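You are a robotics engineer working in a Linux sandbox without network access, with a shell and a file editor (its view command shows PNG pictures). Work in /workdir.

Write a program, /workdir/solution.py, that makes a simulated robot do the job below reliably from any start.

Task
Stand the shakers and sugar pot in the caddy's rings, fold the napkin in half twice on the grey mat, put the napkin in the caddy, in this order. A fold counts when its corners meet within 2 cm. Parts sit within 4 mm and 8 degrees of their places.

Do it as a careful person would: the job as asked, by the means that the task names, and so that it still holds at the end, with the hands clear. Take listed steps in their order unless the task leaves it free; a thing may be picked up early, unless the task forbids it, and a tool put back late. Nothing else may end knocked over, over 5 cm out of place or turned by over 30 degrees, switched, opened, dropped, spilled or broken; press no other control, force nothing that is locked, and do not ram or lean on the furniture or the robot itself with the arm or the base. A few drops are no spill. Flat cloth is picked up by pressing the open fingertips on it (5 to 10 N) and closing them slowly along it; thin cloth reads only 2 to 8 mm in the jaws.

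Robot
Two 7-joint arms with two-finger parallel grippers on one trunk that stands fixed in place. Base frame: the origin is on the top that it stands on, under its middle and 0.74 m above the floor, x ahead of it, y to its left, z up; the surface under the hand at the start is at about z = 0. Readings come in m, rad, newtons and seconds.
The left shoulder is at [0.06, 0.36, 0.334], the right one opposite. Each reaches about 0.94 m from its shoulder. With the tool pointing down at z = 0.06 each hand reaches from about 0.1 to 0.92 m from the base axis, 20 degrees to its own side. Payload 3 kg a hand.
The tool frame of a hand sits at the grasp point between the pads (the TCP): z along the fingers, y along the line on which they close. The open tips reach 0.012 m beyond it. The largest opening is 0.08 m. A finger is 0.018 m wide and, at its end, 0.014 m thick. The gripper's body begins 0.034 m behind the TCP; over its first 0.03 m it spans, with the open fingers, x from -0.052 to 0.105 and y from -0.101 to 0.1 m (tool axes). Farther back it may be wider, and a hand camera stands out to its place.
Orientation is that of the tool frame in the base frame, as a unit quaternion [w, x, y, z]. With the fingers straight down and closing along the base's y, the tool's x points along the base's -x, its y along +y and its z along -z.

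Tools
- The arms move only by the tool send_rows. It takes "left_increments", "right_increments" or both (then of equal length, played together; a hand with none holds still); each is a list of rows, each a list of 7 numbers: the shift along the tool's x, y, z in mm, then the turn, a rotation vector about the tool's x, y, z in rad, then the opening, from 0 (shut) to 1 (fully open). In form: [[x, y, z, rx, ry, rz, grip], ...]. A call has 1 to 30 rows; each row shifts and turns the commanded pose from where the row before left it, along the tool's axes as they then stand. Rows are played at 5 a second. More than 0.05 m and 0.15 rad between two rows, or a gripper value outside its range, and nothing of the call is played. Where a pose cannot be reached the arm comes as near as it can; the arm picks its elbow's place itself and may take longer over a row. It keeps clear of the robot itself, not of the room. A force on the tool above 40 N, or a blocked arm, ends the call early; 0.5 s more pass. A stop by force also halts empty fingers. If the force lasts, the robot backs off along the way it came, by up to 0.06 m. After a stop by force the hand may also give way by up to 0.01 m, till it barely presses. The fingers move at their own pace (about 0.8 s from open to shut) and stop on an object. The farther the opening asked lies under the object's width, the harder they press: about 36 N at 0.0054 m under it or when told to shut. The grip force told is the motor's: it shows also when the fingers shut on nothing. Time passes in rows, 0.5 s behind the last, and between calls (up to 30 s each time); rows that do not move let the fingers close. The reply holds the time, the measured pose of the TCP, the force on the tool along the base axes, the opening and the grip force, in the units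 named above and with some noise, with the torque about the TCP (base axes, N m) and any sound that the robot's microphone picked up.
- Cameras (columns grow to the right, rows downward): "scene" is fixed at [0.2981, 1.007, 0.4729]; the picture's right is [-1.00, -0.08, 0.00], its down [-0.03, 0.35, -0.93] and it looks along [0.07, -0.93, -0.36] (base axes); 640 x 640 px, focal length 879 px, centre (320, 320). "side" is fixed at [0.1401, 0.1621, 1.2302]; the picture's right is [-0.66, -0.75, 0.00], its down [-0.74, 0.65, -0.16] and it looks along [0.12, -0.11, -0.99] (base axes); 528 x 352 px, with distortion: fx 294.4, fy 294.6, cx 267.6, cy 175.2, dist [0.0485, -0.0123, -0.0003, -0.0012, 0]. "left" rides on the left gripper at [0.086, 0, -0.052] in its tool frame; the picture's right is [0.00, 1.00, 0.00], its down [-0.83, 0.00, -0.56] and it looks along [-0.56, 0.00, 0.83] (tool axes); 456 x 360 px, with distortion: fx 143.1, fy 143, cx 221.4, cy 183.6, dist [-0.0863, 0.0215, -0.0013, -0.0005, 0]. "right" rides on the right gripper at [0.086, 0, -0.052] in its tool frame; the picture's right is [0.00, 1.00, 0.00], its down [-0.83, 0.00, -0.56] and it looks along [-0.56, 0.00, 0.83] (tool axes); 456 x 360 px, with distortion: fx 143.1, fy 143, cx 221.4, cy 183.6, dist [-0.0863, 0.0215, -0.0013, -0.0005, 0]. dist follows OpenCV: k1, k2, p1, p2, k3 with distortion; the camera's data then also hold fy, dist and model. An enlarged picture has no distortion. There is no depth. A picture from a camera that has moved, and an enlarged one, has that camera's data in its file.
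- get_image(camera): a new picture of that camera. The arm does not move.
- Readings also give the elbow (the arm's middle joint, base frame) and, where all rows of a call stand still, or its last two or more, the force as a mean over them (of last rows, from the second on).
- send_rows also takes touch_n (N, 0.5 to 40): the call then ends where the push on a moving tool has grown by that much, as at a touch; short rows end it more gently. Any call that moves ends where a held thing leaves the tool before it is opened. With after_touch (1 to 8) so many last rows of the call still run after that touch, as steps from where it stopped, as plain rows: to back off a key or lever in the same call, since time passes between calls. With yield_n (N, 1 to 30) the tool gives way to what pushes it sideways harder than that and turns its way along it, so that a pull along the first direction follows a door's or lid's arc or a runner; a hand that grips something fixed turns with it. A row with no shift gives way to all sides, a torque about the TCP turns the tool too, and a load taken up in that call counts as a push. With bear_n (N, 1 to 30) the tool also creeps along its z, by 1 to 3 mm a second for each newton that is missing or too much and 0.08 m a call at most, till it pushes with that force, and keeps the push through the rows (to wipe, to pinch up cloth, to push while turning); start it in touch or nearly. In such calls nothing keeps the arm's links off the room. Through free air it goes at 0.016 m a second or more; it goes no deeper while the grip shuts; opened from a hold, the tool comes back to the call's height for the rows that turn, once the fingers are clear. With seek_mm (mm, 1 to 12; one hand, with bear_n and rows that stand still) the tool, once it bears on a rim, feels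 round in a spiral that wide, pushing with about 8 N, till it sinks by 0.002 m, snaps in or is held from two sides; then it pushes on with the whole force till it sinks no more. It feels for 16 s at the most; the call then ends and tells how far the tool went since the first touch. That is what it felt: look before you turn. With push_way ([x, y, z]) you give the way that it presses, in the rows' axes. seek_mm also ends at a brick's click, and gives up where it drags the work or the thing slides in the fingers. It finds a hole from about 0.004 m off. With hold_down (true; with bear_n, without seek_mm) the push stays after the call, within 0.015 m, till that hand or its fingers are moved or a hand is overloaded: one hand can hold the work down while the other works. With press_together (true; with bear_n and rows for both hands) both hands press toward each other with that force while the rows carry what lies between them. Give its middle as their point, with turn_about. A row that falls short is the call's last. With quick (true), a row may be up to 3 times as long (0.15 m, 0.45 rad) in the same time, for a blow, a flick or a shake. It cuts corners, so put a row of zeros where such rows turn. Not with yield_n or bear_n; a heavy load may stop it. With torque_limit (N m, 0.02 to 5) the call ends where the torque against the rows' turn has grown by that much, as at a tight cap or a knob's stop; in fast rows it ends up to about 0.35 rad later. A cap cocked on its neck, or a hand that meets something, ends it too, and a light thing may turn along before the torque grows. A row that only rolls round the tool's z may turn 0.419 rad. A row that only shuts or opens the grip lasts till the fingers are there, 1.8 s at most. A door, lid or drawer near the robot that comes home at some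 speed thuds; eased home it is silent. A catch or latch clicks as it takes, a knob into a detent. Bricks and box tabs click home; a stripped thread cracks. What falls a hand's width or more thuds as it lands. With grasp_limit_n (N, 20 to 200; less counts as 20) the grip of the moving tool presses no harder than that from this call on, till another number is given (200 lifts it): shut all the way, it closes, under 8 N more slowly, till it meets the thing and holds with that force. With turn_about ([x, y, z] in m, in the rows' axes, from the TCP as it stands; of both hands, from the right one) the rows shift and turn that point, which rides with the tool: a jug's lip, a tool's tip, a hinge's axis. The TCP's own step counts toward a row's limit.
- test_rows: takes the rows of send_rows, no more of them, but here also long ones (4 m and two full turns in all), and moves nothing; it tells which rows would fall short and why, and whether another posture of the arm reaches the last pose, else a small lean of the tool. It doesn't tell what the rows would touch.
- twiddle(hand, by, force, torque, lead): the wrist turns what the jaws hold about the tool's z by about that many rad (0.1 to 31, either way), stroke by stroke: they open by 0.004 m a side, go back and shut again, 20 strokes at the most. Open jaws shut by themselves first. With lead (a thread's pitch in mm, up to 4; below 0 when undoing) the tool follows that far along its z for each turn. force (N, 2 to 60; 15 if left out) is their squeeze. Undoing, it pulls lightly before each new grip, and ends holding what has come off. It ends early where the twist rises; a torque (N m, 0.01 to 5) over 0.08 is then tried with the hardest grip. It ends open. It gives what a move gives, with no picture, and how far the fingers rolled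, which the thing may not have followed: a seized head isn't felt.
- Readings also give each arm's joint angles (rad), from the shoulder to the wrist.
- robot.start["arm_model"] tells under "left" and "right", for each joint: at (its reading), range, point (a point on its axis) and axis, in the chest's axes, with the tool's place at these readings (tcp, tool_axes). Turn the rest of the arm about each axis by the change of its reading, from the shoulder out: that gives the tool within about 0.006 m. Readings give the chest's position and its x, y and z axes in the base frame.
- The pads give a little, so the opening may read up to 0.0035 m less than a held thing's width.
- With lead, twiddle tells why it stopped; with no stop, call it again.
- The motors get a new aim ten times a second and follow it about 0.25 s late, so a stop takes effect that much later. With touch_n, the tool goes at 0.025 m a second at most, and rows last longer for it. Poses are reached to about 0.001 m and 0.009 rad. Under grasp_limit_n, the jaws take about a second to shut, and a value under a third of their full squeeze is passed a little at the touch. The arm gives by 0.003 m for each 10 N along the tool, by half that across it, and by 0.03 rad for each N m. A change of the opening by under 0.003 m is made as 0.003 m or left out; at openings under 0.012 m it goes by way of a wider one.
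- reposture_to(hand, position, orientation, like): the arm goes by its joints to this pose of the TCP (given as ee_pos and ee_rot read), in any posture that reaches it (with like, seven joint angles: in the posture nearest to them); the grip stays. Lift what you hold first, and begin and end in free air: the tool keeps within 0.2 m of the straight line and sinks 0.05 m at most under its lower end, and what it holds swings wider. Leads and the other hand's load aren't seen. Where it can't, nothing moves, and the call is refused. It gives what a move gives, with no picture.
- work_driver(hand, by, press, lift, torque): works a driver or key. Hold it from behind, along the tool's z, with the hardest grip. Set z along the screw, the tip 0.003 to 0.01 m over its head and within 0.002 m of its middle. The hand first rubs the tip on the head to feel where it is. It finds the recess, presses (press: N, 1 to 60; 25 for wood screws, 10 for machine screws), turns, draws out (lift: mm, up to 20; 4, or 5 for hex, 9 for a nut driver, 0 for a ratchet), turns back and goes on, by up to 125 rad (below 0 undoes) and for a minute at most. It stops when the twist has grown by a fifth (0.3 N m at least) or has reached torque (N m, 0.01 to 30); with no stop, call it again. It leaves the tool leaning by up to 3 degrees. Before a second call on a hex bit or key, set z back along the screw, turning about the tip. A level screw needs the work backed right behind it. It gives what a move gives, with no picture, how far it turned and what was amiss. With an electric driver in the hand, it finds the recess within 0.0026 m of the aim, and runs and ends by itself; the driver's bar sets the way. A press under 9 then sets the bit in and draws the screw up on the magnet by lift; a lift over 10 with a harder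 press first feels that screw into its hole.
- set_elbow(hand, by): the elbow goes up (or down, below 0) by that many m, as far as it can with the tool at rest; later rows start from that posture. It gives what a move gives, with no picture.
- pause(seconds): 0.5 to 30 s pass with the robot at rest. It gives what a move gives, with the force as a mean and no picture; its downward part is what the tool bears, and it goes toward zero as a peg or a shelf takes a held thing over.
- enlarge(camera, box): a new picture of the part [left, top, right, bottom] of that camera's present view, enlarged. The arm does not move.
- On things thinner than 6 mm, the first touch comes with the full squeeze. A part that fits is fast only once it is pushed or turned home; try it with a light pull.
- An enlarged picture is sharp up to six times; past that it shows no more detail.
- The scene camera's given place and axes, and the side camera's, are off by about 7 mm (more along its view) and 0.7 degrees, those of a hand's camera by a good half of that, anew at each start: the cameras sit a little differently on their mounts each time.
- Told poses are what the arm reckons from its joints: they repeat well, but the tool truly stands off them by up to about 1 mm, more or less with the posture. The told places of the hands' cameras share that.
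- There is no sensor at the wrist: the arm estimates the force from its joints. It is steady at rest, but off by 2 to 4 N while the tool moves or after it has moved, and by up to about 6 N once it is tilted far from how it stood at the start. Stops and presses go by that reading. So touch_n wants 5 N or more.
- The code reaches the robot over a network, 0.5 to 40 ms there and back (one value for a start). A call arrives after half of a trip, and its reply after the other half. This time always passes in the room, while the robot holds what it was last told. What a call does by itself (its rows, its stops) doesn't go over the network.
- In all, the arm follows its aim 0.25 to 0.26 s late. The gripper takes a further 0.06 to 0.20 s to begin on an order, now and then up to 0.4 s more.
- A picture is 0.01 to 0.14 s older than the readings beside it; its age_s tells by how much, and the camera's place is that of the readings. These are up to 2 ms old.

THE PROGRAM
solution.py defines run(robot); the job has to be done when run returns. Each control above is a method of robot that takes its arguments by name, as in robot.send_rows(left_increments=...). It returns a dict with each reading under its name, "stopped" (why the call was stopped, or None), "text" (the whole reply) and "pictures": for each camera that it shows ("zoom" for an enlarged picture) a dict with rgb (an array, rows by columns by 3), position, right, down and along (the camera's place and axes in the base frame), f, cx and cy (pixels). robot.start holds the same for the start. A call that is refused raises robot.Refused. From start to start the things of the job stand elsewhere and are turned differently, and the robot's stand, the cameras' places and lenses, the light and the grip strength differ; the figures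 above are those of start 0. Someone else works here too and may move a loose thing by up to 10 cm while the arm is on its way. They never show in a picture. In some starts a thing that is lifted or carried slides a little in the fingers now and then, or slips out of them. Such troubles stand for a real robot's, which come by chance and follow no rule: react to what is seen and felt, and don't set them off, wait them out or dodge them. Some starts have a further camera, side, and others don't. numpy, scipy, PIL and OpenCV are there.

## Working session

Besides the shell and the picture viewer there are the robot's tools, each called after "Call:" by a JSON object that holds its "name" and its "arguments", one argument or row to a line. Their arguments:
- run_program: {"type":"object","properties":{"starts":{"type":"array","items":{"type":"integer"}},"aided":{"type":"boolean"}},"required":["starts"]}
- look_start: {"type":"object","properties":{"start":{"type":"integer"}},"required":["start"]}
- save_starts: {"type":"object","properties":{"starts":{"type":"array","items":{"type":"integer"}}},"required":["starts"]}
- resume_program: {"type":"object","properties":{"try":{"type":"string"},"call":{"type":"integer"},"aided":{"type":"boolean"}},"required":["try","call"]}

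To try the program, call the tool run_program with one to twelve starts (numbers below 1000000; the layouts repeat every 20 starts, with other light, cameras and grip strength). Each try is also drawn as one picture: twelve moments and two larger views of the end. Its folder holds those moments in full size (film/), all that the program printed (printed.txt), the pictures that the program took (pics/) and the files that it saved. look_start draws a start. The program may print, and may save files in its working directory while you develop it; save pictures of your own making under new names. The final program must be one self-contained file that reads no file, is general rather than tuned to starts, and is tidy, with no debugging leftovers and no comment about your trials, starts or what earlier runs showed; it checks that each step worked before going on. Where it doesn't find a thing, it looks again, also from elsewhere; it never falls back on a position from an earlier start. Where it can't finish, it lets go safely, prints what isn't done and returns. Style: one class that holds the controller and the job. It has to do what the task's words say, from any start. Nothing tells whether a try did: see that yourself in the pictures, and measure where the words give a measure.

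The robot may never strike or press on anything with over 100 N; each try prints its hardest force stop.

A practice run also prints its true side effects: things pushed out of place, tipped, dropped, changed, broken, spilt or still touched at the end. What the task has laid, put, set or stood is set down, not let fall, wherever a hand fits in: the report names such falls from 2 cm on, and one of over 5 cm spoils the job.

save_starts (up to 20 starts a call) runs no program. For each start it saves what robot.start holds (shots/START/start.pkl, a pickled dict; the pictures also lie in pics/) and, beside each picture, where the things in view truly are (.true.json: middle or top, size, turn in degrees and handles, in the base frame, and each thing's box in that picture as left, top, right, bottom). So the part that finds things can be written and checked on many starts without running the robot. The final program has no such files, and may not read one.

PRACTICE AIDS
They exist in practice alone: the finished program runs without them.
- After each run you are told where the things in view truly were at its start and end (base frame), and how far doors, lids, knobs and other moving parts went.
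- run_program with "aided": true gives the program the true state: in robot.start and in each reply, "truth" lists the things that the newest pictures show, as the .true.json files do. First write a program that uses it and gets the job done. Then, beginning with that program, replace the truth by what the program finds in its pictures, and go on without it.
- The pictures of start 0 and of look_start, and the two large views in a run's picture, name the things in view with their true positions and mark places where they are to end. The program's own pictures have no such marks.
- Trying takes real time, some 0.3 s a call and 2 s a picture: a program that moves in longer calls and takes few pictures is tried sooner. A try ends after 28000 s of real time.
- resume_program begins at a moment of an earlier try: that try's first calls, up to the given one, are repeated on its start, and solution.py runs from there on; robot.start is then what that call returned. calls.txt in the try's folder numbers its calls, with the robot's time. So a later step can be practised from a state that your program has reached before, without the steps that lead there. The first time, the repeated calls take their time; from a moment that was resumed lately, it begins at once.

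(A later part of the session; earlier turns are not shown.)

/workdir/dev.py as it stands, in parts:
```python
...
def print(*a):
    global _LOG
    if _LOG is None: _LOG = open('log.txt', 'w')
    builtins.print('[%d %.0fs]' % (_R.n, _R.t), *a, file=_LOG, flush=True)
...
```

```bash
cd /workdir && cat src/70_stand.py && cat dev.py && cat mk.sh lg.sh ks.py
```

```text
    # ------------------------------------------------------------ the shakers and the pot

    def locate_caddy(self):
        for centre in ((0.42, 0.1), (0.42, 0.28), (0.42, -0.08)):
            view = self.look_from_above("right", np.array(centre), 0.36)
            rough = find_caddy(view)
            if rough is None:
                continue
            caddy, match = fit_caddy(self.look("right", in_frame(rough, (-0.03, 0.0)), 0.17, CADDY_TOP), rough, 0.01, 0.05)
            if match > 0.58:
                self.caddy = caddy
                return
        raise RuntimeError("the caddy wasn't found")

    def ring_place(self, ring):
        return in_frame(self.caddy, RINGS[ring][1])

    def seated(self, ring):
        return Thing(RINGS[ring][0], self.ring_place(ring), None, CADDY_FLOOR)

    def fence(self):
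        """How far ahead the hands may go: little beyond the mat and the caddy."""
        return max(rectangle(self.mat)[:, 0].max(), self.caddy[0] + TRAY_HALF) + 0.05

    def survey(self):
        """Find the shakers and the pot that aren't in the rings yet."""
        wanted = [kind for ring, (kind, _, _) in enumerate(RINGS) if ring not in self.filled]
        views = []
        for hand, centre, shift in SURVEY_POSES:
            self.park(OTHER[hand])
            views.append(self.look_from_above(hand, np.array(centre), 0.25, shift, pitch=0.45, top=THING_TOP))
            if len(views) > 1:
                self.loose = find_things(views, wanted, [self.ring_place(ring) for ring in self.filled])
                if len(self.loose) == len(wanted):
                    return

    def posts(self, taken):
        """What a hand must keep clear of: the robot's own parts, the caddy and the things but for one."""
        posts = [(0.0, 0.0, 0.08, 0.0, 0.14)]
        posts += [(*self.ring_place(ring), bore + RING_WALL, 0.0, CADDY_TOP) for ring, (_, _, bore) in enumerate(RINGS)]
        rim = rectangle((*self.caddy, *[2 * TRAY_HALF - 0.01] * 2))
        posts += [(*point, 0.007, 0.0, CADDY_TOP) for a, b in zip(rim, np.roll(rim, 1, 0))
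                  for point in np.linspace(a, b, 14, endpoint=False)]
        for x, y, z in self.shoulder.values():
            posts += [(x, y, 0.075, 0.0, z), (x, y, 0.13, z - 0.07, z + 0.1)]
        for thing in self.loose + [self.seated(ring) for ring in self.filled]:
            radius = THINGS[thing.kind]["radius"]
            if thing is not taken and thing.yaw is None:
                posts.append((*thing.place, radius, 0.0, THING_TOP + thing.floor))
            elif thing is not taken:
                posts += [(*thing.place + k * direction(thing.yaw), radius, 0.0, 2 * radius) for k in (-0.035, 0.0, 0.01)]
        return posts

    def hand_yaws(self, hand, position, pitch, opening, posts, yaws=None):
        """Those of some yaws with which a hand can go to a place along its fingers, as (merit, yaw)."""
        points, fence, options = hand_points(opening), self.fence(), []
        for yaw in np.arange(24) * np.pi / 12 if yaws is None else yaws:
            rotation = pointing_down(yaw, pitch)
            if all(self.reaches(hand, backed_off(position, rotation, back), rotation) for back in (0, 0.1)):
                passed = [backed_off(position, rotation, back) + rotation.apply(points) for back in (0, 0.03, 0.06, 0.1)]
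                room = clearance(np.concatenate(passed), posts, fence)
                if room > 0.002:
                    turn = abs(wrap(yaw - self.bearing(hand, position)))
                    options.append((min(room, 0.012) + 0.1 * min(room, 0.04) - 0.0012 * turn, yaw))
        return options

    def side_spot(self):
        return self.mat[:2] + [0.03, 0.1]

    def goals(self, hand, thing, pitch, yaw, posts):
        """Where a thing, taken with this pitch and yaw, can be put next, as (merit, thing as put, tool rotation).

        A standing thing goes into a ring. A fallen one is stood up on the mat if it is held steeply enough,
        else laid there so that it can be.
        """
        opening = 2 * THINGS[thing.kind]["radius"] + 0.014
        if thing.yaw is None:
            ends = [(-0.002 * ring, self.seated(ring), pitch) for ring in range(len(RINGS))
                    if RINGS[ring][0] == thing.kind and ring not in self.filled]
        else:
            upright = Thing(thing.kind, self.side_spot(), None, 0.0)
            ends = [(0.05, upright, pitch - np.pi / 2) if pitch == STEEP else (0.0, upright._replace(yaw=0.0), pitch)]
        goals = []
        for bonus, put, last_pitch in ends:
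            for merit, last_yaw in self.hand_yaws(hand, hold_point(put), last_pitch, opening, posts):
                if put.yaw is not None:
                    put = put._replace(yaw=thing.yaw + last_yaw - yaw)
                    merit += 0.01 * np.sin(put.yaw)
                goals.append((merit + bonus, put, pointing_down(last_yaw, last_pitch)))
        return sorted(goals, key=lambda goal: -goal[0])[:2]

    def carrying_way(self, hand, thing, taking, goal, posts):
        """The lowest way, to above a goal, on which hand and load pass over the napkin and clear all else."""
        grasp, shape = hold_point(thing), THINGS[thing.kind]
        load = [girdle(thing, UP, shape["radius"], z, np.arange(8) * np.pi / 4)[0] for z in (0.0, 0.035, 0.07)]
        points = np.r_[hand_points(2 * shape["radius"]), taking.inv().apply(np.concatenate(load) - grasp)]
        for height in max(grasp[2], goal[0][2] - CADDY_FLOOR) + np.array([0.048, 0.07, 0.095]):
            for short in (0.0, 0.09):
                way = self.route(hand, (grasp, taking), (goal[0] - [short, 0.0, 0.0], goal[1]), height)[:3]
                way += [(at(goal[0], height), goal[1])] * bool(short)
                if clearance(swept(points, way), posts, self.fence()) > 0.006:
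                    return way
        return None

    def plan_transfer(self, thing):
        """A hand, its rotation, its way and the thing as put down, for moving a thing; None if there are none."""
        posts, grasp, plans = self.posts(thing), hold_point(thing), []
        opening = 2 * THINGS[thing.kind]["radius"] + 0.026
        if thing.yaw is None:
            grips = [(pitch, None) for pitch in (0.0, 0.2, -0.2, -0.4, -0.6)]
        else:
            grips = [(pitch, [yaw]) for pitch in (0.0, 0.3, 0.6, -0.2) for yaw in (thing.yaw, thing.yaw + np.pi)]
            grips.append((STEEP, [thing.yaw]))
        for hand in HANDS:
            for pitch, yaws in grips:
                options = self.hand_yaws(hand, grasp, pitch, opening, posts, yaws)
                for gain, put, setting in self.goals(hand, thing, pitch, options[0][1], posts) if options else ():
                    plans += [(merit + gain - 0.006 * abs(pitch), hand, pointing_down(yaw, pitch), put, setting)
                              for merit, yaw in options]
        for _, hand, taking, put, setting in sorted(plans, key=lambda plan: -plan[0])[:60]:
            goal = (hold_point(put), setting)
            way = self.carrying_way(hand, thing, taking, goal, posts)
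            if way:
                self.park(OTHER[hand])
                coming = self.route(hand, self.pose(hand), (backed_off(grasp, taking), taking), CLEAR_HEIGHT)
                if self.feasible({hand: coming + [(grasp,)] + way + [goal, (backed_off(*goal),)]}):
                    return hand, taking, way, put
        return None

    def inspect(self, hand, thing, rotation):
        """The thing's pose as seen from where the hand is about to take it."""
        self.travel(hand, backed_off(hold_point(thing), rotation), rotation, 2 * THINGS[thing.kind]["radius"] + 0.026)
        seen, edges, band = fit_thing([self.look(hand, thing.place, 0.07, THING_TOP)], thing, 0.045, ANY_YAW)
        print("inspect", seen, edges, band)
        if edges[0] < 0.56 or edges[0] + band[0] < 0.72:
            raise RuntimeError(f"the {thing.kind} isn't where it was")
        return seen

    def take_thing(self, hand, thing, rotation):
        grasp, diameter = hold_point(thing), 2 * THINGS[thing.kind]["radius"]
        if thing.yaw is not None:
            rotation = Rotation.from_euler("z", wrap(2 * (thing.yaw - yaw_of(rotation))) / 2) * rotation
            grasp = grasp + 0.002 * UP
        self.move({hand: [(backed_off(grasp, rotation, 0.05), rotation)]})
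        if self.move({hand: [(grasp,)]}, touch_n=9) and length(self.position(hand) - grasp) > 0.012:
            raise RuntimeError(f"the hand met something on its way to the {thing.kind}")
        self.set_opening({hand: 0.0}, grasp_limit_n=40)
        if abs(self.width(hand) - diameter) > 0.007:
            raise RuntimeError(f"the {thing.kind} wasn't caught")
        self.held = [hand]

    def let_go(self, hand):
        self.set_opening({hand: min(FULL_OPENING, self.width(hand) + 0.016)})
        self.held = []
        self.move({hand: [(backed_off(*self.pose(hand), 0.05),), (backed_off(*self.pose(hand)),)]}, 0.025)

    def put_in_ring(self, hand, ring):
        kind, height = RINGS[ring][0], hold_point(self.seated(ring))[2]
        self.check_caddy(hand, 0.005)
        self.move({hand: [(at(self.ring_place(ring), height + CADDY_TOP + 0.006),)]}, 0.02)
        self.lower(hand, height - 0.008)
        if self.position(hand)[2] > height + 0.013:
            self.move({hand: [(None,)] * 2}, bear_n=8, seek_mm=7)
        elif self.position(hand)[2] > height + 0.003:
            self.lower(hand, height - 0.004, 10)
        print("depth", self.position(hand)[2] - height)
        if self.position(hand)[2] > height + 0.013:
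            raise RuntimeError(f"the {kind} didn't go into its ring")
        self.let_go(hand)
        if not self.check_caddy(hand, 0.005) or not self.ring_holds(hand, ring):
            self.caddy = None
            raise RuntimeError(f"the {kind} doesn't stand in its ring")
        self.filled.add(ring)

    def check_caddy(self, hand, reach):
        """Refine the caddy's pose from where the hand is; whether it is seen there."""
        view = self.look(hand, in_frame(self.caddy, (-0.11, 0.0)), np.array([0.08, 0.13]), CADDY_TOP)
        caddy, match = fit_caddy(view, self.caddy, reach, 0.016)
        print("caddy", caddy, match)
        if match > 0.56:
            self.caddy = caddy
        return match > 0.56

    def ring_holds(self, hand, ring):
        thing = self.seated(ring)
        seen, edges, _ = fit_thing([self.look(hand, thing.place, 0.05, THING_TOP)], thing, 0.008)
        print("seated", seen.place - thing.place, edges)
        return edges[0] > 0.6 and length(seen.place - thing.place) < 0.005

    def move_one_thing(self):
        """Take the next loose thing a stage further: onto its foot, or into a ring."""
        for thing in sorted(self.loose, key=lambda thing: (length(thing.place - self.side_spot()) > 0.08,
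                                                           thing.kind, -thing.place[0])):
            plan = self.plan_transfer(thing)
            if plan:
                break
        else:
            raise RuntimeError("no way to take the shakers or the pot was found")
        hand, taking, way, put = plan
        print("plan", thing, hand, round(yaw_of(taking), 2), way[0][0][2].round(3), len(way), put)
        seen = self.inspect(hand, thing, taking)
        self.loose = [seen if other is thing else other for other in self.loose]
        if (length(seen.place - thing.place) > 0.01 or (seen.yaw is None) != (thing.yaw is None)
                or (seen.yaw is not None and abs(wrap(seen.yaw - thing.yaw)) > 0.3)):
            return
        self.take_thing(hand, seen, taking)
        self.loose = [other for other in self.loose if other is not seen]
        self.move({hand: [(at(self.position(hand), way[0][0][2]),), *way[1:], (hold_point(put) + 0.04 * UP,)]}, 0.022)
        if put.floor:
            self.put_in_ring(hand, min(range(len(RINGS)), key=lambda ring: length(self.ring_place(ring) - put.place)))
        else:
            self.lower(hand, hold_point(put)[2] - 0.01)
            self.let_go(hand)
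            self.loose.append(put)

    def stand_things(self):
        troubles = 0
        for _ in range(30):
            try:
                if self.caddy is None:
                    self.locate_caddy()
                if len(self.filled) == len(RINGS):
                    return
                if not self.loose:
                    self.survey()
                self.move_one_thing()
            except RuntimeError as trouble:
                print(trouble)
                troubles += 1
                self.loose = []
                self.withdraw()
                if troubles > 6:
                    break
        raise RuntimeError("the shakers and the pot aren't all in their rings")

    def withdraw(self):
        """After a trouble: set down what is still held, on the mat if that can be reached, and lift the hands."""
        hands, self.held = self.held, []
        for hand in (hand for hand in hands if self.width(hand) > 0.02):
            spot = self.side_spot()
            self.attempt(self.move, {hand: [(backed_off(*self.pose(hand), 0.03),)]})
            self.attempt(self.travel, hand, at(spot, 0.1), self.rotation(hand), step=0.022)
            self.attempt(self.lower, hand, 0.012)
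        for hand in HANDS:
            if self.position(hand)[2] < CLEAR_HEIGHT - 0.01:
                self.attempt(self.let_go, hand)
        for hand in sorted(HANDS, key=lambda hand: self.position(hand)[1] * (1 if hand == "right" else -1)):
            self.attempt(self.park, hand)



# ================= dev harness
import pickle, time, builtins, traceback, sys
np.set_printoptions(precision=4, suppress=True, linewidth=220)
_LOG = None
_R = None
def print(*a):
    global _LOG
    if _LOG is None: _LOG = open('log.txt', 'w')
    builtins.print('[%d %.0fs]' % (_R.n, _R.t), *a, file=_LOG, flush=True)
def say(*a): builtins.print(*a)
class Proxy:
    def __init__(s, robot):
        global _R
        _R = s; s.r = robot; s.start = robot.start; s.Refused = robot.Refused; s.n = 0; s.t = 0; s.truth = robot.start.get('truth'); s.job = None
    def __getattr__(s, name):
        f = getattr(s.r, name)
        def call(**k):
            r = f(**k); s.n += 1; s.t = r.get('t', s.t)
            if r.get('truth'): s.truth = r['truth']
            if name != 'test_rows':
                extra = [l for l in r['text'].split('\n') if l and not l.startswith(('left_', 'right_', 'chest', 't:', 'left joints', 'right joints', 'stops so far', 'zoom', 'picture'))]
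                if extra and name not in ('enlarge', 'get_image'): print('   >>', sys._getframe(2).f_code.co_name, ' | '.join(extra)[:230])
            elif 'fall short' in r['text']: print('   test', r['text'][:110])
            for cam, p in r.get('pictures', {}).items():
                j = s.job
                pickle.dump({**p, 'truth': r.get('truth'), 'hand': k.get('camera'), 'mount': j.mount.get(k.get('camera'), np.zeros(6)), 'mat': j.mat, 'caddy': j.caddy,
                             'poses': {h: (j.position(h), j.rotation(h).as_matrix(), j.width(h)) for h in HANDS}}, open('p%03d.pkl' % s.n, 'wb'))
                print('   pic', k.get('camera'), sys._getframe(2).f_code.co_name)
            return r
        return call
def begin(robot, state=None):
    """state: folder of an earlier try, when resuming"""
    P = Proxy(robot)
    if state:
        st = pickle.load(open(state + '/state.pkl', 'rb')); P.start = pickle.load(open(state + '/start.pkl', 'rb'))
    job = CaddyJob(P); P.job = job
    if state:
        job.__dict__.update(st); job.reading = P.pause(seconds=0.5)
        job.opening = {h: (job.width(h) if job.width(h) > 0.008 else 0.0) for h in HANDS}
    pickle.dump({k: v for k, v in P.start.items()}, open('start.pkl', 'wb'))
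    return job
def keep(job):
    pickle.dump({k: v for k, v in job.__dict__.items() if k not in ('robot', 'reading', 'opening', 'lens')}, open('state.pkl', 'wb')); print('KEEP')
def guarded(f):
    def run(robot):
        try: f(robot)
        except Exception:
            print(traceback.format_exc()); say('EXC', traceback.format_exc().strip().split('\n')[-1][:110])
    return run
def trueK(job, tag, look=True):
    T = _R.r.get_image(camera='side').get('truth') if look else _R.truth
    if look: _R.n += 1
    for t in T or []:
        if t['name'] == 'napkin':
            K = np.array(t['own_corners']); g = [round(length(K[i] - K[j]) * 1000) for i, j in ((0,1),(2,3),(0,3),(1,2),(0,2),(1,3))]
            print('K', tag, (K * 1000).round().astype(int).tolist(), 'open', t['lies_open'], 'top', t['top_z'], 'gaps', g); return K
def skip_things(job):
    job.find_workplace(); job.locate_caddy(); job.filled = {0, 1, 2}
def snap(job, point, half, cam='scene'):
    v = make_view(_R.start['pictures'][cam]); c = project(v, np.array(point, float)); r = v['f'] * half / length(point - v['eye'])
    size = np.array(v['rgb'].shape[1::-1]); box = np.r_[np.clip(c - r, 0, size - 20), np.clip(c + r, 20, size)]
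    job.robot.enlarge(camera=cam, box=box.astype(int).tolist())
def between(job): return (job.position('left') + job.position('right')) / 2
def variant(first):
    import os
    return max(int(d[:3]) for d in os.listdir('/workdir/runs') if d[:3].isdigit() and os.path.exists('/workdir/runs/' + d + '/calls.txt')) + 1 - first
cd /workdir; cat src/[0-8]*.py dev.py e.py > solution.py; python3 -c "import ast;ast.parse(open('solution.py').read())"; python3 -m pyflakes solution.py 2>/dev/null | grep -v "imported but\|redefinition" | head
# lg.sh run [from] [n] [width] [pattern]
grep -v "   pic \|changed by as much as was asked\|   cand\|^ \|Traceback" /workdir/runs/$1/log.txt | grep "${5:-.}" | tail -n +${2:-1} | sed "s/Thing(kind=//g; s/place=array//g; s/np.float64//g; s/floor=//g; s/array//g; s/, /,/g; s/ top .*//; s/  */ /g" | cut -c1-${4:-210} | head -${3:-40}
# ks.py run-prefix... : corner offsets (mm) from the lowest corner at each stage
import sys,glob,re,ast,numpy as np
for pre in sys.argv[1:]:
    for d in sorted(glob.glob(f'/workdir/runs/{pre}*'),key=lambda d:(d[:17],int(d.split('start')[1]))):
        L=open(d+'/log.txt').read().split('\n'); out=[]; S={}
        for l in L:
            m=re.search(r'K (seen\d) (\[\[.*\]\])',l)
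            if m: S.setdefault(m.group(1),[]).append(np.array(ast.literal_eval(m.group(2))))
        f=lambda v:'(%3d%4d%3d)'%tuple(v)
        s='%-12s n%d'%(d[14:],len(S.get('seen0',[])))
        for K in S.get('seen1',[])[-1:]:
            o=np.argsort(K[:,0]); g=[]
            for a,b in (o[:2],o[2:]):
                if K[a,2]<K[b,2]: a,b=b,a
                g.append(K[a]-K[b]); 
                s+=' '+f(K[a]-K[b])
            order=[o[:2][np.argmin(K[o[:2],2])],o[:2][np.argmax(K[o[:2],2])],o[2:][np.argmax(K[o[2:],2])],o[2:][np.argmin(K[o[2:],2])]]
            if len(set(order))<4: order=list(o)
            for K2 in S.get('seen2',[])[-2:]:
                D=K2[:,None]-K2[None]
                s+=' |'+''.join(f(K2[i]-K2[order[0]]) for i in order[1:])+' %2d/%2d'%(np.linalg.norm(D[...,:2],axis=2).max(),np.linalg.norm(D,axis=2).max())
        tr=[l for l in L if 'Trouble' in l]
        print(s, ' '.join(t.split('Trouble:')[0]+t.split('Trouble:')[1][:70] for t in tr[:3]))
```

```bash
cd /workdir && python3 ks.py 049 050 058 059 | cut -c1-230; cat e.py; cat pv.py nv.py; ls runs | tail -30
```

```text
049_start13  n0 
050_start1   n2 [36 70s]  the napkin isn't in the fingers
050_start2   n3 ( -4   0  6) (  3   9 13) [72 156s]  the near end of the napkin doesn't lie well
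050_start5   n3 ( -5   3 11) ( -3   4 14) [71 159s]  the near end of the napkin doesn't lie well
050_start7   n3 (  4  -9 19) (  6   5 12) [73 156s]  an arm fell short of its aim
050_start13  n2 [39 82s]  an arm fell short of its aim
050_start16  n3 ( -9   2 13) ( -3   9 13) [72 160s]  the near end of the napkin doesn't lie well
058_start1   n2 [39 70s]  an arm fell short of its aim
058_start2   n4 [82 188s]  an arm fell short of its aim
058_start5   n2 [44 82s]  stopped in row 2 (right hand): the held thing left the tool; the comm
058_start7   n3 [68 134s]  stopped in row 2 (left hand): the held thing left the tool; the comma
058_start13  n3 ( -1   1 10) (  0  11  3) [88 186s]  stopped in row 21 (left hand): the force on the tool passed its limit [90 188s]  stopped in row 3 (left hand): the force on the tool passed its limit 
058_start16  n18 (  5   3  1) (  1  29  3) |(  3   2  4)(193 102  5)( 10  23  5) 218/218 
059_start1   n3 [52 101s]  an arm fell short of its aim
059_start2   n4 ( -5  26  4) (  4  11  7) |( 18  29 -3)( 54   9 -7)(225 169 -6) 281/281 [107 221s]  bad fold
059_start5   n3 [56 118s]  the napkin isn't in the fingers
059_start7   n3 [36 67s]  stopped in row 2 (right hand): the held thing left the tool; the comm [57 115s]  an arm fell short of its aim
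059_start13  n2 [42 84s]  an arm fell short of its aim
059_start16  n3 [56 119s]  an arm fell short of its aim
@guarded
def run(robot):
    job=begin(robot,'/workdir/runs/059_start2'); job.folds=0
    span=np.array([0.301,0.0]); import re
    def pose(side,x,y,z,ll,lr,pl):
        rot=leaning(pointing_down(0.0,pl if side<0 else 0), ll if side<0 else lr, -side*left_of(span))
        return at(np.array([x,y])+side*span/2,z),rot
    def ok(st):
        paths={h:[pose(s,*a) for a in st] for h,s in zip(HANDS,(-1,1))}
        rows,_=job.rows_for(paths,0.05,0.3)
        t=job.robot.r.test_rows(**{h+'_increments':rows[h].tolist() for h in HANDS})['text']
        return 'fall short' not in t
    for y in (-0.32,-0.36):
      for ll,lr,pl in [(0.5,0.35,0),(0.5,0.35,0.2),(0.5,0.35,0.4),(0.35,0.35,0),(0.35,0.35,0.2),(0.35,0.35,0.4),(0.5,0.2,0.2),(0.35,0.15,0.2),(0.2,0.15,0.2),(0.2,0.35,0.4),(0.65,0.35,0.3)]:
        res=''
        for x in (0.45,0.435,0.42,0.405,0.39,0.375):
            res+='+' if ok([(x,y+0.215,0.36,ll,lr,pl),(x,y,0.355,ll,lr,pl),(x,y+0.025,0.315,ll,lr,pl),(x,y+0.115,0.28,ll*.9,lr*.9,pl),(x,y+0.265,0.2,ll*.4,lr*.4,pl*.4),(x,y+0.295,0.115,0,0,0)]) else '-'
        print(y,(ll,lr,pl),res)
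from lib import *
# pv.py cols size run n n n ... (raw pictures; run may be repeated)
cols,size=int(sys.argv[1]),int(sys.argv[2]); ims=[]
for a in sys.argv[3:]:
    if 'start' in a: run=a; continue
    for n in (pics(run,a) if not a.isdigit() else [int(a)]):
        im=np.uint8(P(run,n)['rgb']); s=size/max(im.shape[:2]); im=cv2.resize(im,None,fx=s,fy=s,interpolation=cv2.INTER_AREA)
        cv2.putText(im,run[9:]+':%d'%n,(3,12),0,.45,(255,255,255)); ims.append(im)
save(ims,cols)
from lib import *
# nv.py cols cell run...: overview pictures of the napkin
cols,cell=int(sys.argv[1]),float(sys.argv[2]); ims=[]
for run in sys.argv[3:]:
    row=[]
    for n in pics(run,'look_from'):
        v=P(run,n); p=v['picture']
        if p['caddy'] is None or 'see_nap' not in p.get('by','see_nap'): continue
        m=p['mat']; row.append(show_nap(v,m[:2]+[-0.27,-0.28],m[:2]+[0.28,0.4],cell,label=run[9:]+':%d'%n))
    row=row[-cols:]; ims+=row+[row[0]*0]*(cols-len(row))
save(ims,cols)
047_start1
048_start1
049_start13
050_start1
050_start13
050_start16
050_start2
050_start5
050_start7
051_start5
052_start5
053_start5
054_start5
055_start5
056_start5
057_start5
058_start1
058_start13
058_start16
058_start2
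058_start5
058_start7
059_start1
059_start13
059_start16
059_start2
059_start5
059_start7
060_start7
061_start7
```

```bash
cd /workdir && sed -n 1,400p /tmp/80_v2.py | sed -n '/def pinch/,/def drag_onto_mat/p;/def close_fold/,/def fold_hanging/p;/def fold_again/,/def in_caddy/p'; sed -n '/NAPKIN/,$p' /tmp/05_v2.py
```

```text
    def pinch(self, grips, layers, opening=PINCH_OPENING, edge=True):
        """Press the open fingertips on the cloth and close them slowly along it.

        At an edge the inner fingertip stays on the cloth while the outer one comes in over the mat.
        """
        slides = {hand: edge * opening / 2 * at(grip.inward, 0.0) for hand, grip in grips.items()}
        starts = {hand: at(grip.place, TIP_HEIGHT + LAYER * layers) - slides[hand] for hand, grip in grips.items()}
        rotations = {hand: leaning(grip.rotation, edge * 0.02 * layers, -grip.inward) for hand, grip in grips.items()}
        if len(grips) == 2:
            self.settle_at("right", at(starts["right"], 0.18), rotations["right"], opening)
        for hand in list(grips)[:1]:
            self.travel(hand, at(starts[hand], 0.1), rotations[hand], opening, 0.13)
        self.move({hand: [(starts[hand] + z * UP,) for z in (0.04, 0.02, 0.008, 0.004, 0.002)] for hand in grips})
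        self.held = list(grips)
        for rests in (3, 0, 0):
            left = {hand: min(1.0, self.width(hand) / opening) for hand in grips}
            parts = np.linspace(0, 1, 2 + int(max(left.values()) * opening / 0.0065))[1:]
            if self.attempt(self.move, {
                    hand: [(None,)] * rests + [(self.position(hand) + part * left[hand] * slides[hand], None,
                                                (1 - part) * left[hand] * opening) for part in parts] for hand in grips},
                    bear_n=7 if edge else 8, grasp_limit_n=200):
                break
        self.move({hand: [(self.position(hand) + z * UP,) for z in (0.006, 0.014)] for hand in grips})
        print("pinch", [(self.position(hand), self.width(hand)) for hand in grips])
        self.check_hold()

    def holds_cloth(self, hand):
        return self.opening[hand] == 0 and self.width(hand) > 0.0006

    def check_hold(self):
        if not all(self.holds_cloth(hand) for hand in self.held):
            raise RuntimeError("the napkin isn't in the fingers")

    def carry(self, grips, stations, step=0.015):
        """Take the hands through stations: how far inward of their grips, and how high."""
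        self.move({hand: [(at(grip.place + inward * grip.inward, z), grip.rotation) for inward, z in stations]
                   for hand, grip in grips.items()}, step)
        self.check_hold()

    def release(self, onward, floor):
        """Open the fingers, and with the rear one stroke the pinched flap onward, flat on what lies floor high."""
        stroke = [(0.0, 0.005, 0.008), (0.0, 0.005, 0.024)] + [(0.02, 0.005, 0.06)] * 3
        stroke += [(0.02 + 0.024 * part, 0.002, 0.06 - 0.046 * part) for part in np.arange(1, 7) / 6]
        stroke += [(0.044, z, 0.014) for z in (0.002, 0.012, 0.04)]
        self.move({hand: [(at(self.position(hand)[:2] + far * onward, TIP_HEIGHT + floor + z), None, opening)
                          for far, z, opening in stroke] for hand in self.held}, 0.03)
        self.leave_napkin()

    def leave_napkin(self):
        """Lift the hands from the cloth; the left one backs out from under the right arm as it rises."""
        hands, self.held = self.held, []
        self.move({hand: [(at(self.position(hand)[:2] + [0.0, aside], z),)]
                   for hand, aside, z in (("left", 0.12, 0.17), ("right", 0.0, 0.2)) if hand in hands})

    # ------------------------------------------------------------ spreading the napkin

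    def novelty(self, point):
        return -0.35 * sum(length(point - place) < 0.04 for place in self.tried)

    def drag_onto_mat(self, corners):
    def fold_again(self, corners):
        """Fold the far end of the halved napkin onto its near end, after drawing that away from the trunk."""
        grips = edge_grips(corners[[2, 1]], (FLAP, FLAP))
        self.pinch(grips, 2)
        trueK(self, "held")
        trail = np.clip(grips["right"].place[0] - 0.355, 0.19, 0.265)
        height = np.interp(trail, (0.19, 0.245, 0.265), (0.205, 0.14, 0.11))
        self.carry(grips, ((0.0, 0.03), (0.0, height), (max(trail - 0.175, 0.03), 0.125), (trail - 0.12, 0.11)))
        near, inward = corners[[3, 0]], grips["right"].inward
        target = self.corners_near(near - ((near - grips["right"].place) @ inward - trail)[:, None] * inward)
        if target is None:
            raise RuntimeError("the near end of the napkin doesn't lie well")
        self.lay_edge(target)

    def put_in_caddy(self, corners):
        """Lift the folded napkin beside its last fold, trail it into the tray and draw the pinched pleat open."""
        grips = edge_grips(corners[[2, 1]], [STUB + STACK_OPENING / 2] * 2)
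        half = length(grips["left"].place - grips["right"].place) / 2 + MARGIN
        ends = edge_grips([in_frame(self.caddy, (0.027, side * half - 0.004)) for side in (1, -1)], (0.0, 0.0))
        self.pinch(grips, 3, STACK_OPENING, edge=False)
        trueK(self, "held")
        self.carry(grips, ((0.0, 0.04), (0.0, 0.2)), 0.02)
        self.carry(ends, ((0.1, 0.2),), 0.025)
        self.carry(ends, ((0.11, 0.125), (0.065, 0.093), (0.02, 0.05), (-0.004, 0.04), (0.0, 0.024)), 0.012)
        trueK(self, "laid")
        self.move({hand: [(None,)] * 4 + [(self.position(hand) - at(end.inward, 0.0) * part * 0.02, None,
                                           part * STACK_OPENING) for part in np.arange(1, 13) / 12]
                   for hand, end in ends.items()}, bear_n=7)
        self.move({hand: [(self.position(hand) + z * UP,) for z in (0.006, 0.06)] for hand in HANDS})
        self.napkin = self.caddy[:2]
        self.leave_napkin()

    def in_caddy(self, outline):
NAPKIN = 0.335
Grip = namedtuple("Grip", "place inward rotation")
# An edge is pinched with one fingertip on the cloth, FLAP inside the edge and MARGIN from the corner.
FLAP, MARGIN, PINCH_OPENING = 0.03, 0.018, 0.05
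# The tool's height with its fingertips on the bare mat, and what each layer of cloth adds.
TIP_HEIGHT, LAYER = 0.012, 0.002
# The left and right wrists' pitch when the hands stand back to back on a short edge.
BACK_TO_BACK = (0.0, -0.18)
# How far beyond the left and right hand a corner comes to lie, in the first and the second fold.
THROW = ((0.032, 0.021), (0.028, 0.026))
# All four layers are pinched with both fingertips on the cloth, STUB from the fold.
STUB, STACK_OPENING = 0.02, 0.06
```

```bash
cd /workdir && for r in runs/050* runs/058* runs/059*; do echo -n "$r: "; grep -h "\] pinch" $r/log.txt | sed 's/.*pinch//; s/array//g; s/[][(),]//g' | awk '{printf "%d/%.1f", $3*1000-14, $4*1000; if (NF>4) printf "+%.1f/%.1f", $7*1000-14, $8*1000; printf "  "}'; echo; done; sh lg.sh 059_start2 1 80 200 | tail -42
```

```text
runs/050_start1: 10/1.7  9/0.0+11.2/1.9  
runs/050_start13: 11/1.7  10/1.7+10.3/2.0  
runs/050_start16: 11/3.2  9/1.6+12.1/2.4  10/1.9+10.6/1.9  8/8.5+12.0/6.6  
runs/050_start2: 11/1.9  9/1.9+11.3/2.2  10/1.9+9.9/1.9  8/2.2+11.4/1.9  
runs/050_start5: 9/1.8  9/2.0+9.9/8.6  10/2.2+9.0/2.0  11/1.8+10.1/1.9  
runs/050_start7: 10/2.1  10/1.8+9.9/2.9  10/1.8+9.0/2.1  10/2.1+10.7/2.1  
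runs/058_start1: 10/1.7  
runs/058_start13: 12/1.7  9/2.0+11.3/1.7  12/2.0+11.1/2.0  
runs/058_start16: 11/1.8  9/1.8+12.6/2.1  10/1.9+11.2/1.9  10/2.1+12.0/1.6  13/2.1  10/2.1  10/1.9  11/1.8  11/1.9  12/8.3  11/2.2  12/2.4  12/2.5  13/2.9  13/2.2  12/2.5  13/2.4  12/2.7  13/2.5  13/2.7  
runs/058_start2: 11/3.5  10/2.7+11.6/2.2  7/1.9+11.0/1.9  
runs/058_start5: 10/1.8  
runs/058_start7: 10/1.6  11/0.0+10.2/1.8  9/2.6  
runs/059_start1: 10/1.7  11/2.2  10/2.0  
runs/059_start13: 11/1.7  11/2.0+11.5/1.7  
runs/059_start16: 11/2.4  8/1.9+12.3/1.9  10/1.9+11.2/1.9  
runs/059_start2: 11/1.9  8/1.6+11.2/2.4  9/2.2+11.1/2.2  10/2.2+11.0/1.9  9/1.6+11.6/1.9  
runs/059_start5: 9/1.8  11/0.0+10.7/2.5  11/1.3  12/0.0+9.5/10.7  14/0.0  
runs/059_start7: 10/1.6  12/1.8+9.6/0.0  10/1.8  11/1.8+9.2/1.8  
[21 36s] open 0.29 [([185,65],(0.0)),([192,32],(0.59)),([251,7],(0.01)),([382,29],(0.54)),([374,142],(0.2)),([352,202],(0.79)),([196,200],(0.06)),([166,184],(0.59))]
[25 44s] pinch [(([0.3563,0.0533,0.0251]),0.0019)]
[31 56s] K seen0 [[263,-109,5],[298,-381,1],[568,-399,1],[532,-126,1]] open 0.7
[31 56s] open 0.68 [([300,-380],(0.88)),([547,-429],(0.33)),([565,-399],(0.81)),([531,-127],(0.67)),([262,-110],(0.76))]
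[36 67s] pinch [(([ 0.5097,-0.1547, 0.0228]),0.0016),(([ 0.5322,-0.4112, 0.0252]),0.0024)]
[38 73s] span [0.2997 0.0012] [[4.1,0.1,0.1],[-3.9,-1.1,0.4]]
[46 102s] K seen0 [[350,-35,1],[609,-122,1],[611,-359,3],[283,-366,7]] open 0.82
[46 102s] open 0.8 [([283,-367],(0.59)),([612,-396],(0.78)),([606,-121],(0.5)),([350,-37],(0.77))]
[51 113s] pinch [(([ 0.583 ,-0.1464, 0.0231]),0.0022),(([ 0.5801,-0.3827, 0.0251]),0.0022)]
[53 119s] span [0.2566 0.001 ] [[1.8,0.0,0.2],[-4.2,-1.0,0.1]]
[60 137s] K seen0 [[263,-102,1],[305,-428,13],[562,-429,10],[573,-176,1]] open 0.78
[60 137s] open 0.76 [([309,-432],(0.87)),([567,-431],(0.81)),([572,-176],(0.74)),([517,-113],(0.12)),([264,-104],(0.79))]
[65 148s] pinch [(([ 0.2828,-0.1331, 0.0243]),0.0022),(([ 0.5378,-0.181 , 0.025 ]),0.0019)]
[67 153s] span [0.2882 0.0011] [[1.7,-0.4,0.3],[-3.9,-1.1,-0.7]]
[70 161s] free left [ 267. -275.] [(([ 301.,-273.]),(0.57))]
[71 161s] free right [ 602. -274.] [(([ 616.,-265.]),(0.57))]
[71 161s] K mid [[272,-150,97],[294,-265,14],[618,-267,3],[594,-148,100]] open 0.54
[74 164s] K laid [[300,-235,8],[293,-263,14],[616,-276,4],[612,-226,10]] open 0.49
[75 168s] again [0.0016,0.0019]
[76 168s] K again [[307,-241,37],[293,-270,13],[614,-288,3],[613,-245,23]] open 0.5
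[78 170s] free left [ 301. -273.] [(([ 302.,-281.]),(0.56))]
[79 170s] free right [ 616. -265.] [(([ 615.,-284.]),(0.4))]
[79 170s] K mid [[307,-185,52],[293,-268,13],[617,-288,2],[611,-187,34]] open 0.49
[85 181s] K seen1 [[297,-297,7],[292,-271,11],[617,-289,3],[621,-278,10]] open 0.52
[85 181s] shape 1 [[297,-301],[626,-292],[641,-124],[292,-126]] [-6. 1. 14. 8.] 0.956
[85 181s] KEEP
[89 193s] pinch [(([ 0.609 ,-0.1397, 0.0237]),0.0016),(([ 0.5974,-0.2704, 0.0256]),0.0019)]
[90 193s] K held [[298,-295,7],[294,-269,11],[615,-288,2],[597,-270,33]] open 0.49
[92 198s] free left [ 411. -136.] [(([ 372.,-160.]),(0.18))]
[93 198s] free right [ 396. -310.] [(([ 404.,-319.]),(0.86))]
[93 198s] K mid [[402,-321,8],[405,-292,7],[603,-138,1],[530,-265,119]] open 0.36
[96 201s] K laid [[369,-319,9],[387,-290,6],[591,-151,3],[444,-304,32]] open 0.34
[97 205s] again [0.0,0.0]
[98 205s] K again [[369,-319,9],[387,-290,6],[593,-150,3],[423,-310,2]] open 0.34
[100 207s] free left [ 420. -151.] []
[101 207s] free right [ 404. -319.] []
[101 207s] K mid [[369,-319,9],[387,-290,6],[594,-150,3],[423,-310,2]] open 0.34
[107 221s] K seen2 [[369,-319,9],[387,-290,6],[594,-150,3],[423,-310,2]] open 0.34
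[107 221s] tray [ 0.4851 -0.2328 -0.0444 0.2212 0.1838] 0.4531752925461732 0.31842642742218596
[107 221s] shape 2 [[366,-319],[540,-327],[595,-143],[386,-142]] [ 7. 24. 41. 11.] 1.028
[107 221s] Trouble: bad fold
RuntimeError: bad fold
```

```bash
cd /workdir && for s in 2 5 7 16; do echo "== 050_$s"; sh lg.sh 050_start$s 1 80 170 | grep -A12 "seen1" | grep -v KEEP | head -9; done; echo; sh lg.sh 058_start16 1 80 170 | grep -B10 -A12 "seen1" | head -24
```

```text
== 050_2
[63 138s] K seen1 [[286,-262,7],[618,-239,14],[615,-248,1],[290,-262,1]] open 0.5
[63 138s] shape 1 [[286,-259],[619,-246],[620,-87],[278,-114]] [ -2. -8. 8. -23.] 1.046
[68 152s] pinch [(([ 0.5899,-0.1041, 0.0226]),0.0022),(([ 0.5897,-0.2261, 0.0254]),0.0019)]
[69 152s] K held [[289,-261,11],[589,-240,17],[591,-242,18],[292,-261,1]] open 0.47
[71 156s] free left [ 356. -114.] [ 320. -123.] [(([ 324.,-132.]),(0.6))]
[72 156s] free right [ 355. -259.] [ 330. -272.] [(([ 340.,-243.]),(0.1))]
[72 156s] Trouble: the near end of the napkin doesn't lie well
RuntimeError: the near end of the napkin doesn't lie well
== 050_5
[63 140s] K seen1 [[281,-241,15],[615,-244,15],[618,-248,1],[286,-244,4]] open 0.51
[63 140s] shape 1 [[280,-245],[620,-250],[633,-87],[288,-80]] [ 4. -4. 11. -2.] 0.987
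[68 155s] pinch [(([ 0.602 ,-0.1013, 0.0255]),0.0018),(([ 0.5906,-0.2277, 0.0241]),0.0019)]
[69 155s] K held [[284,-241,15],[592,-218,28],[590,-237,21],[289,-244,3]] open 0.47
[71 159s] free left [366. -86.] [ 341. -112.] [(([ 335.,-117.]),(0.19))]
[71 159s] Trouble: the near end of the napkin doesn't lie well
RuntimeError: the near end of the napkin doesn't lie well
== 050_7
[62 134s] K seen1 [[290,-252,20],[624,-248,15],[618,-253,3],[286,-243,1]] open 0.51
[62 134s] shape 1 [[283,-255],[626,-253],[634,-92],[285,-94]] [ 8. -5. 14. -6.] 0.987
[68 150s] pinch [(([ 0.6033,-0.1085, 0.0241]),0.0021),(([ 0.5969,-0.2312, 0.0247]),0.0021)]
[69 150s] K held [[294,-255,17],[597,-240,23],[597,-241,17],[290,-241,1]] open 0.47
[71 154s] free left [362. -98.] [325. -91.] [(([338.,-99.]),(0.55))]
[72 154s] free right [ 353. -259.] [ 337. -259.] [(([ 342.,-258.]),(0.97))]
[72 154s] K mid [[347,-262,14],[476,-237,110],[475,-239,104],[341,-245,1]] open 0.3
[73 156s] >> carry left hand out of reach,approached as far as the arm can: row 4 (row 4: the arm would meet the other arm; short by 0.01 m and 0.017 rad)
[73 156s] Trouble: an arm fell short of its aim
== 050_16
[63 142s] K seen1 [[282,-238,14],[615,-245,14],[618,-254,1],[291,-240,1]] open 0.51
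[63 142s] shape 1 [[281,-242],[615,-254],[634,-90],[287,-76]] [-0. -3. 12. -2.] 0.992
[68 156s] pinch [(([ 0.6017,-0.1052, 0.0222]),0.0085),(([ 0.5868,-0.2312, 0.026 ]),0.0066)]
[69 156s] K held [[286,-232,14],[588,-239,13],[592,-243,2],[295,-235,1]] open 0.47
[71 160s] free left [370. -86.] [342. -98.] [(([ 339.,-104.]),(0.2))]
[72 160s] free right [ 352. -250.] [ 342. -248.] [(([ 342.,-245.]),(0.85))]
[72 160s] K mid [[344,-252,14],[478,-228,98],[480,-232,87],[353,-254,1]] open 0.31
[72 160s] Trouble: the near end of the napkin doesn't lie well
RuntimeError: the near end of the napkin doesn't lie well

[69 139s] span [ 0.3041 -0.0004] [[4.4,0.3,0.8],[-3.6,0.4,2.1]]
[72 147s] free left [ 272. -275.] [(([ 292.,-273.]),(0.57))]
[73 147s] free right [ 607. -275.] [(([ 616.,-273.]),(0.79))]
[73 147s] K mid [[268,-150,98],[611,-151,100],[616,-272,1],[285,-266,13]] open 0.56
[76 150s] K laid [[291,-243,9],[617,-244,10],[617,-281,1],[284,-263,15]] open 0.51
[77 155s] again [0.0019,0.0016]
[78 155s] K again [[289,-258,18],[617,-257,15],[617,-282,1],[285,-260,14]] open 0.51
[80 158s] free left [ 292. -273.] []
[81 158s] free right [ 616. -273.] []
[81 158s] K mid [[288,-200,30],[617,-201,27],[619,-215,9],[284,-201,27]] open 0.39
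[88 171s] K seen1 [[284,-268,2],[615,-265,5],[616,-236,8],[279,-271,1]] open 0.48
[88 171s] shape 1 [[278,-271],[623,-274],[631,-114],[284,-106]] [10. -7. 12. -3.] 0.942
[88 171s] KEEP
[94 188s] pinch [(([ 0.6004,-0.1315, 0.0247]),0.0021),(([ 0.5949,-0.2522, 0.026 ]),0.0016)]
[95 188s] K held [[289,-265,2],[595,-260,25],[614,-221,2],[284,-267,1]] open 0.48
[97 193s] free left [ 406. -112.] [(([388.,-97.]),(0.34))]
[98 193s] free right [ 399. -277.] [(([ 401.,-218.]),(0.0)),(([ 405.,-254.]),(0.92))]
[98 193s] K mid [[407,-248,2],[531,-260,110],[639,-87,2],[403,-251,1]] open 0.32
[101 196s] K laid [[405,-249,2],[435,-244,24],[585,-164,9],[401,-251,1]] open 0.28
[102 211s] again [0.0058,0.0015]
[103 211s] K again [[401,-249,6],[422,-218,18],[574,-151,7],[398,-251,1]] open 0.29
[105 214s] free left [413. -93.] []
[106 214s] free right [ 405. -254.] [(([ 402.,-254.]),(0.94))]
```

```bash
cd /workdir && python3 nv.py 4 0.0022 050_start1 050_start2 058_start2 059_start1 059_start2 059_start5 059_start7 && python3 -c "
from PIL import Image; print(Image.open('/workdir/v/m.png').size)"; sed -n 1,60p lib.py
```

```text
(1240, 1750)
import glob,pickle,time,sys,json
for f in sorted(glob.glob('/workdir/src/[0-4]*.py')): exec(compile(open(f).read(),f,'exec'))
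np.set_printoptions(precision=2,suppress=True,linewidth=200)
M18=pickle.load(open('/workdir/mounts018.pkl','rb'))
def V18(s,n):
    d=f'runs/018_start{s}'; p=pickle.load(open(f'/workdir/{d}/{n}.pkl','rb')); return make_view(p,M18[d][p['hand']])
def top(v,lo,hi,cell,z=0.0): return np.uint8(np.nan_to_num(sample(v['rgb'],project(v,at(floor_grid(lo,hi,cell),z)))))
def save(ims,cols,name='/workdir/v/m.png'):
    h=max(i.shape[0] for i in ims); w=max(i.shape[1] for i in ims)
    T=[np.pad(i if i.ndim==3 else np.dstack([i]*3),((0,h-i.shape[0]),(0,w-i.shape[1]),(0,0))) for i in ims]
    while len(T)%cols: T.append(T[0]*0)
    cv2.imwrite(name,np.uint8(np.vstack([np.hstack(T[r:r+cols]) for r in range(0,len(T),cols)]))[...,::-1])
def P(run,n):
    p=pickle.load(open(f'/workdir/runs/{run}/p{n:03d}.pkl','rb')); return make_view(p,p['mount'])
def pics(run,tag=''):
    import re
    return [int(re.match(r'\[(\d+)',l).group(1)) for l in open(f'/workdir/runs/{run}/log.txt') if '   pic ' in l and tag in l]
def show_nap(v,lo,hi,cell=0.0012,z=0.002,hide=True,label=''):
    m=cloth_mask(v)
    if hide and v['picture'].get('caddy') is not None: m=hide_caddy(v,m,v['picture']['caddy'])
    o=outline_of(v,m,z); im=top(v,lo,hi,cell,z).copy()
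    px=lambda p:(int(round((p[1]-lo[1])/cell)),int(round((p[0]-lo[0])/cell)))
    if o is not None:
        for p in o[::4]: cv2.circle(im,px(p),0,(255,0,0),-1)
        for c in corners_of(o):
            cv2.line(im,px(c.point),px(c.point+0.02*c.inward),(0,0,255),1); cv2.putText(im,'%d'%(100*c.merit),px(c.point-0.012*c.inward+[0.005,-0.01]),0,.4,(0,255,255))
        label+=' %.2f'%(area_of(o)/NAPKIN**2)
    for t in v['picture'].get('truth') or []:
        if t['name']=='napkin':
            for k in t['own_corners']: cv2.circle(im,px(k),2,(255,0,255),-1)
    cv2.putText(im,label,(3,12),0,.45,(255,255,255)); return im
```

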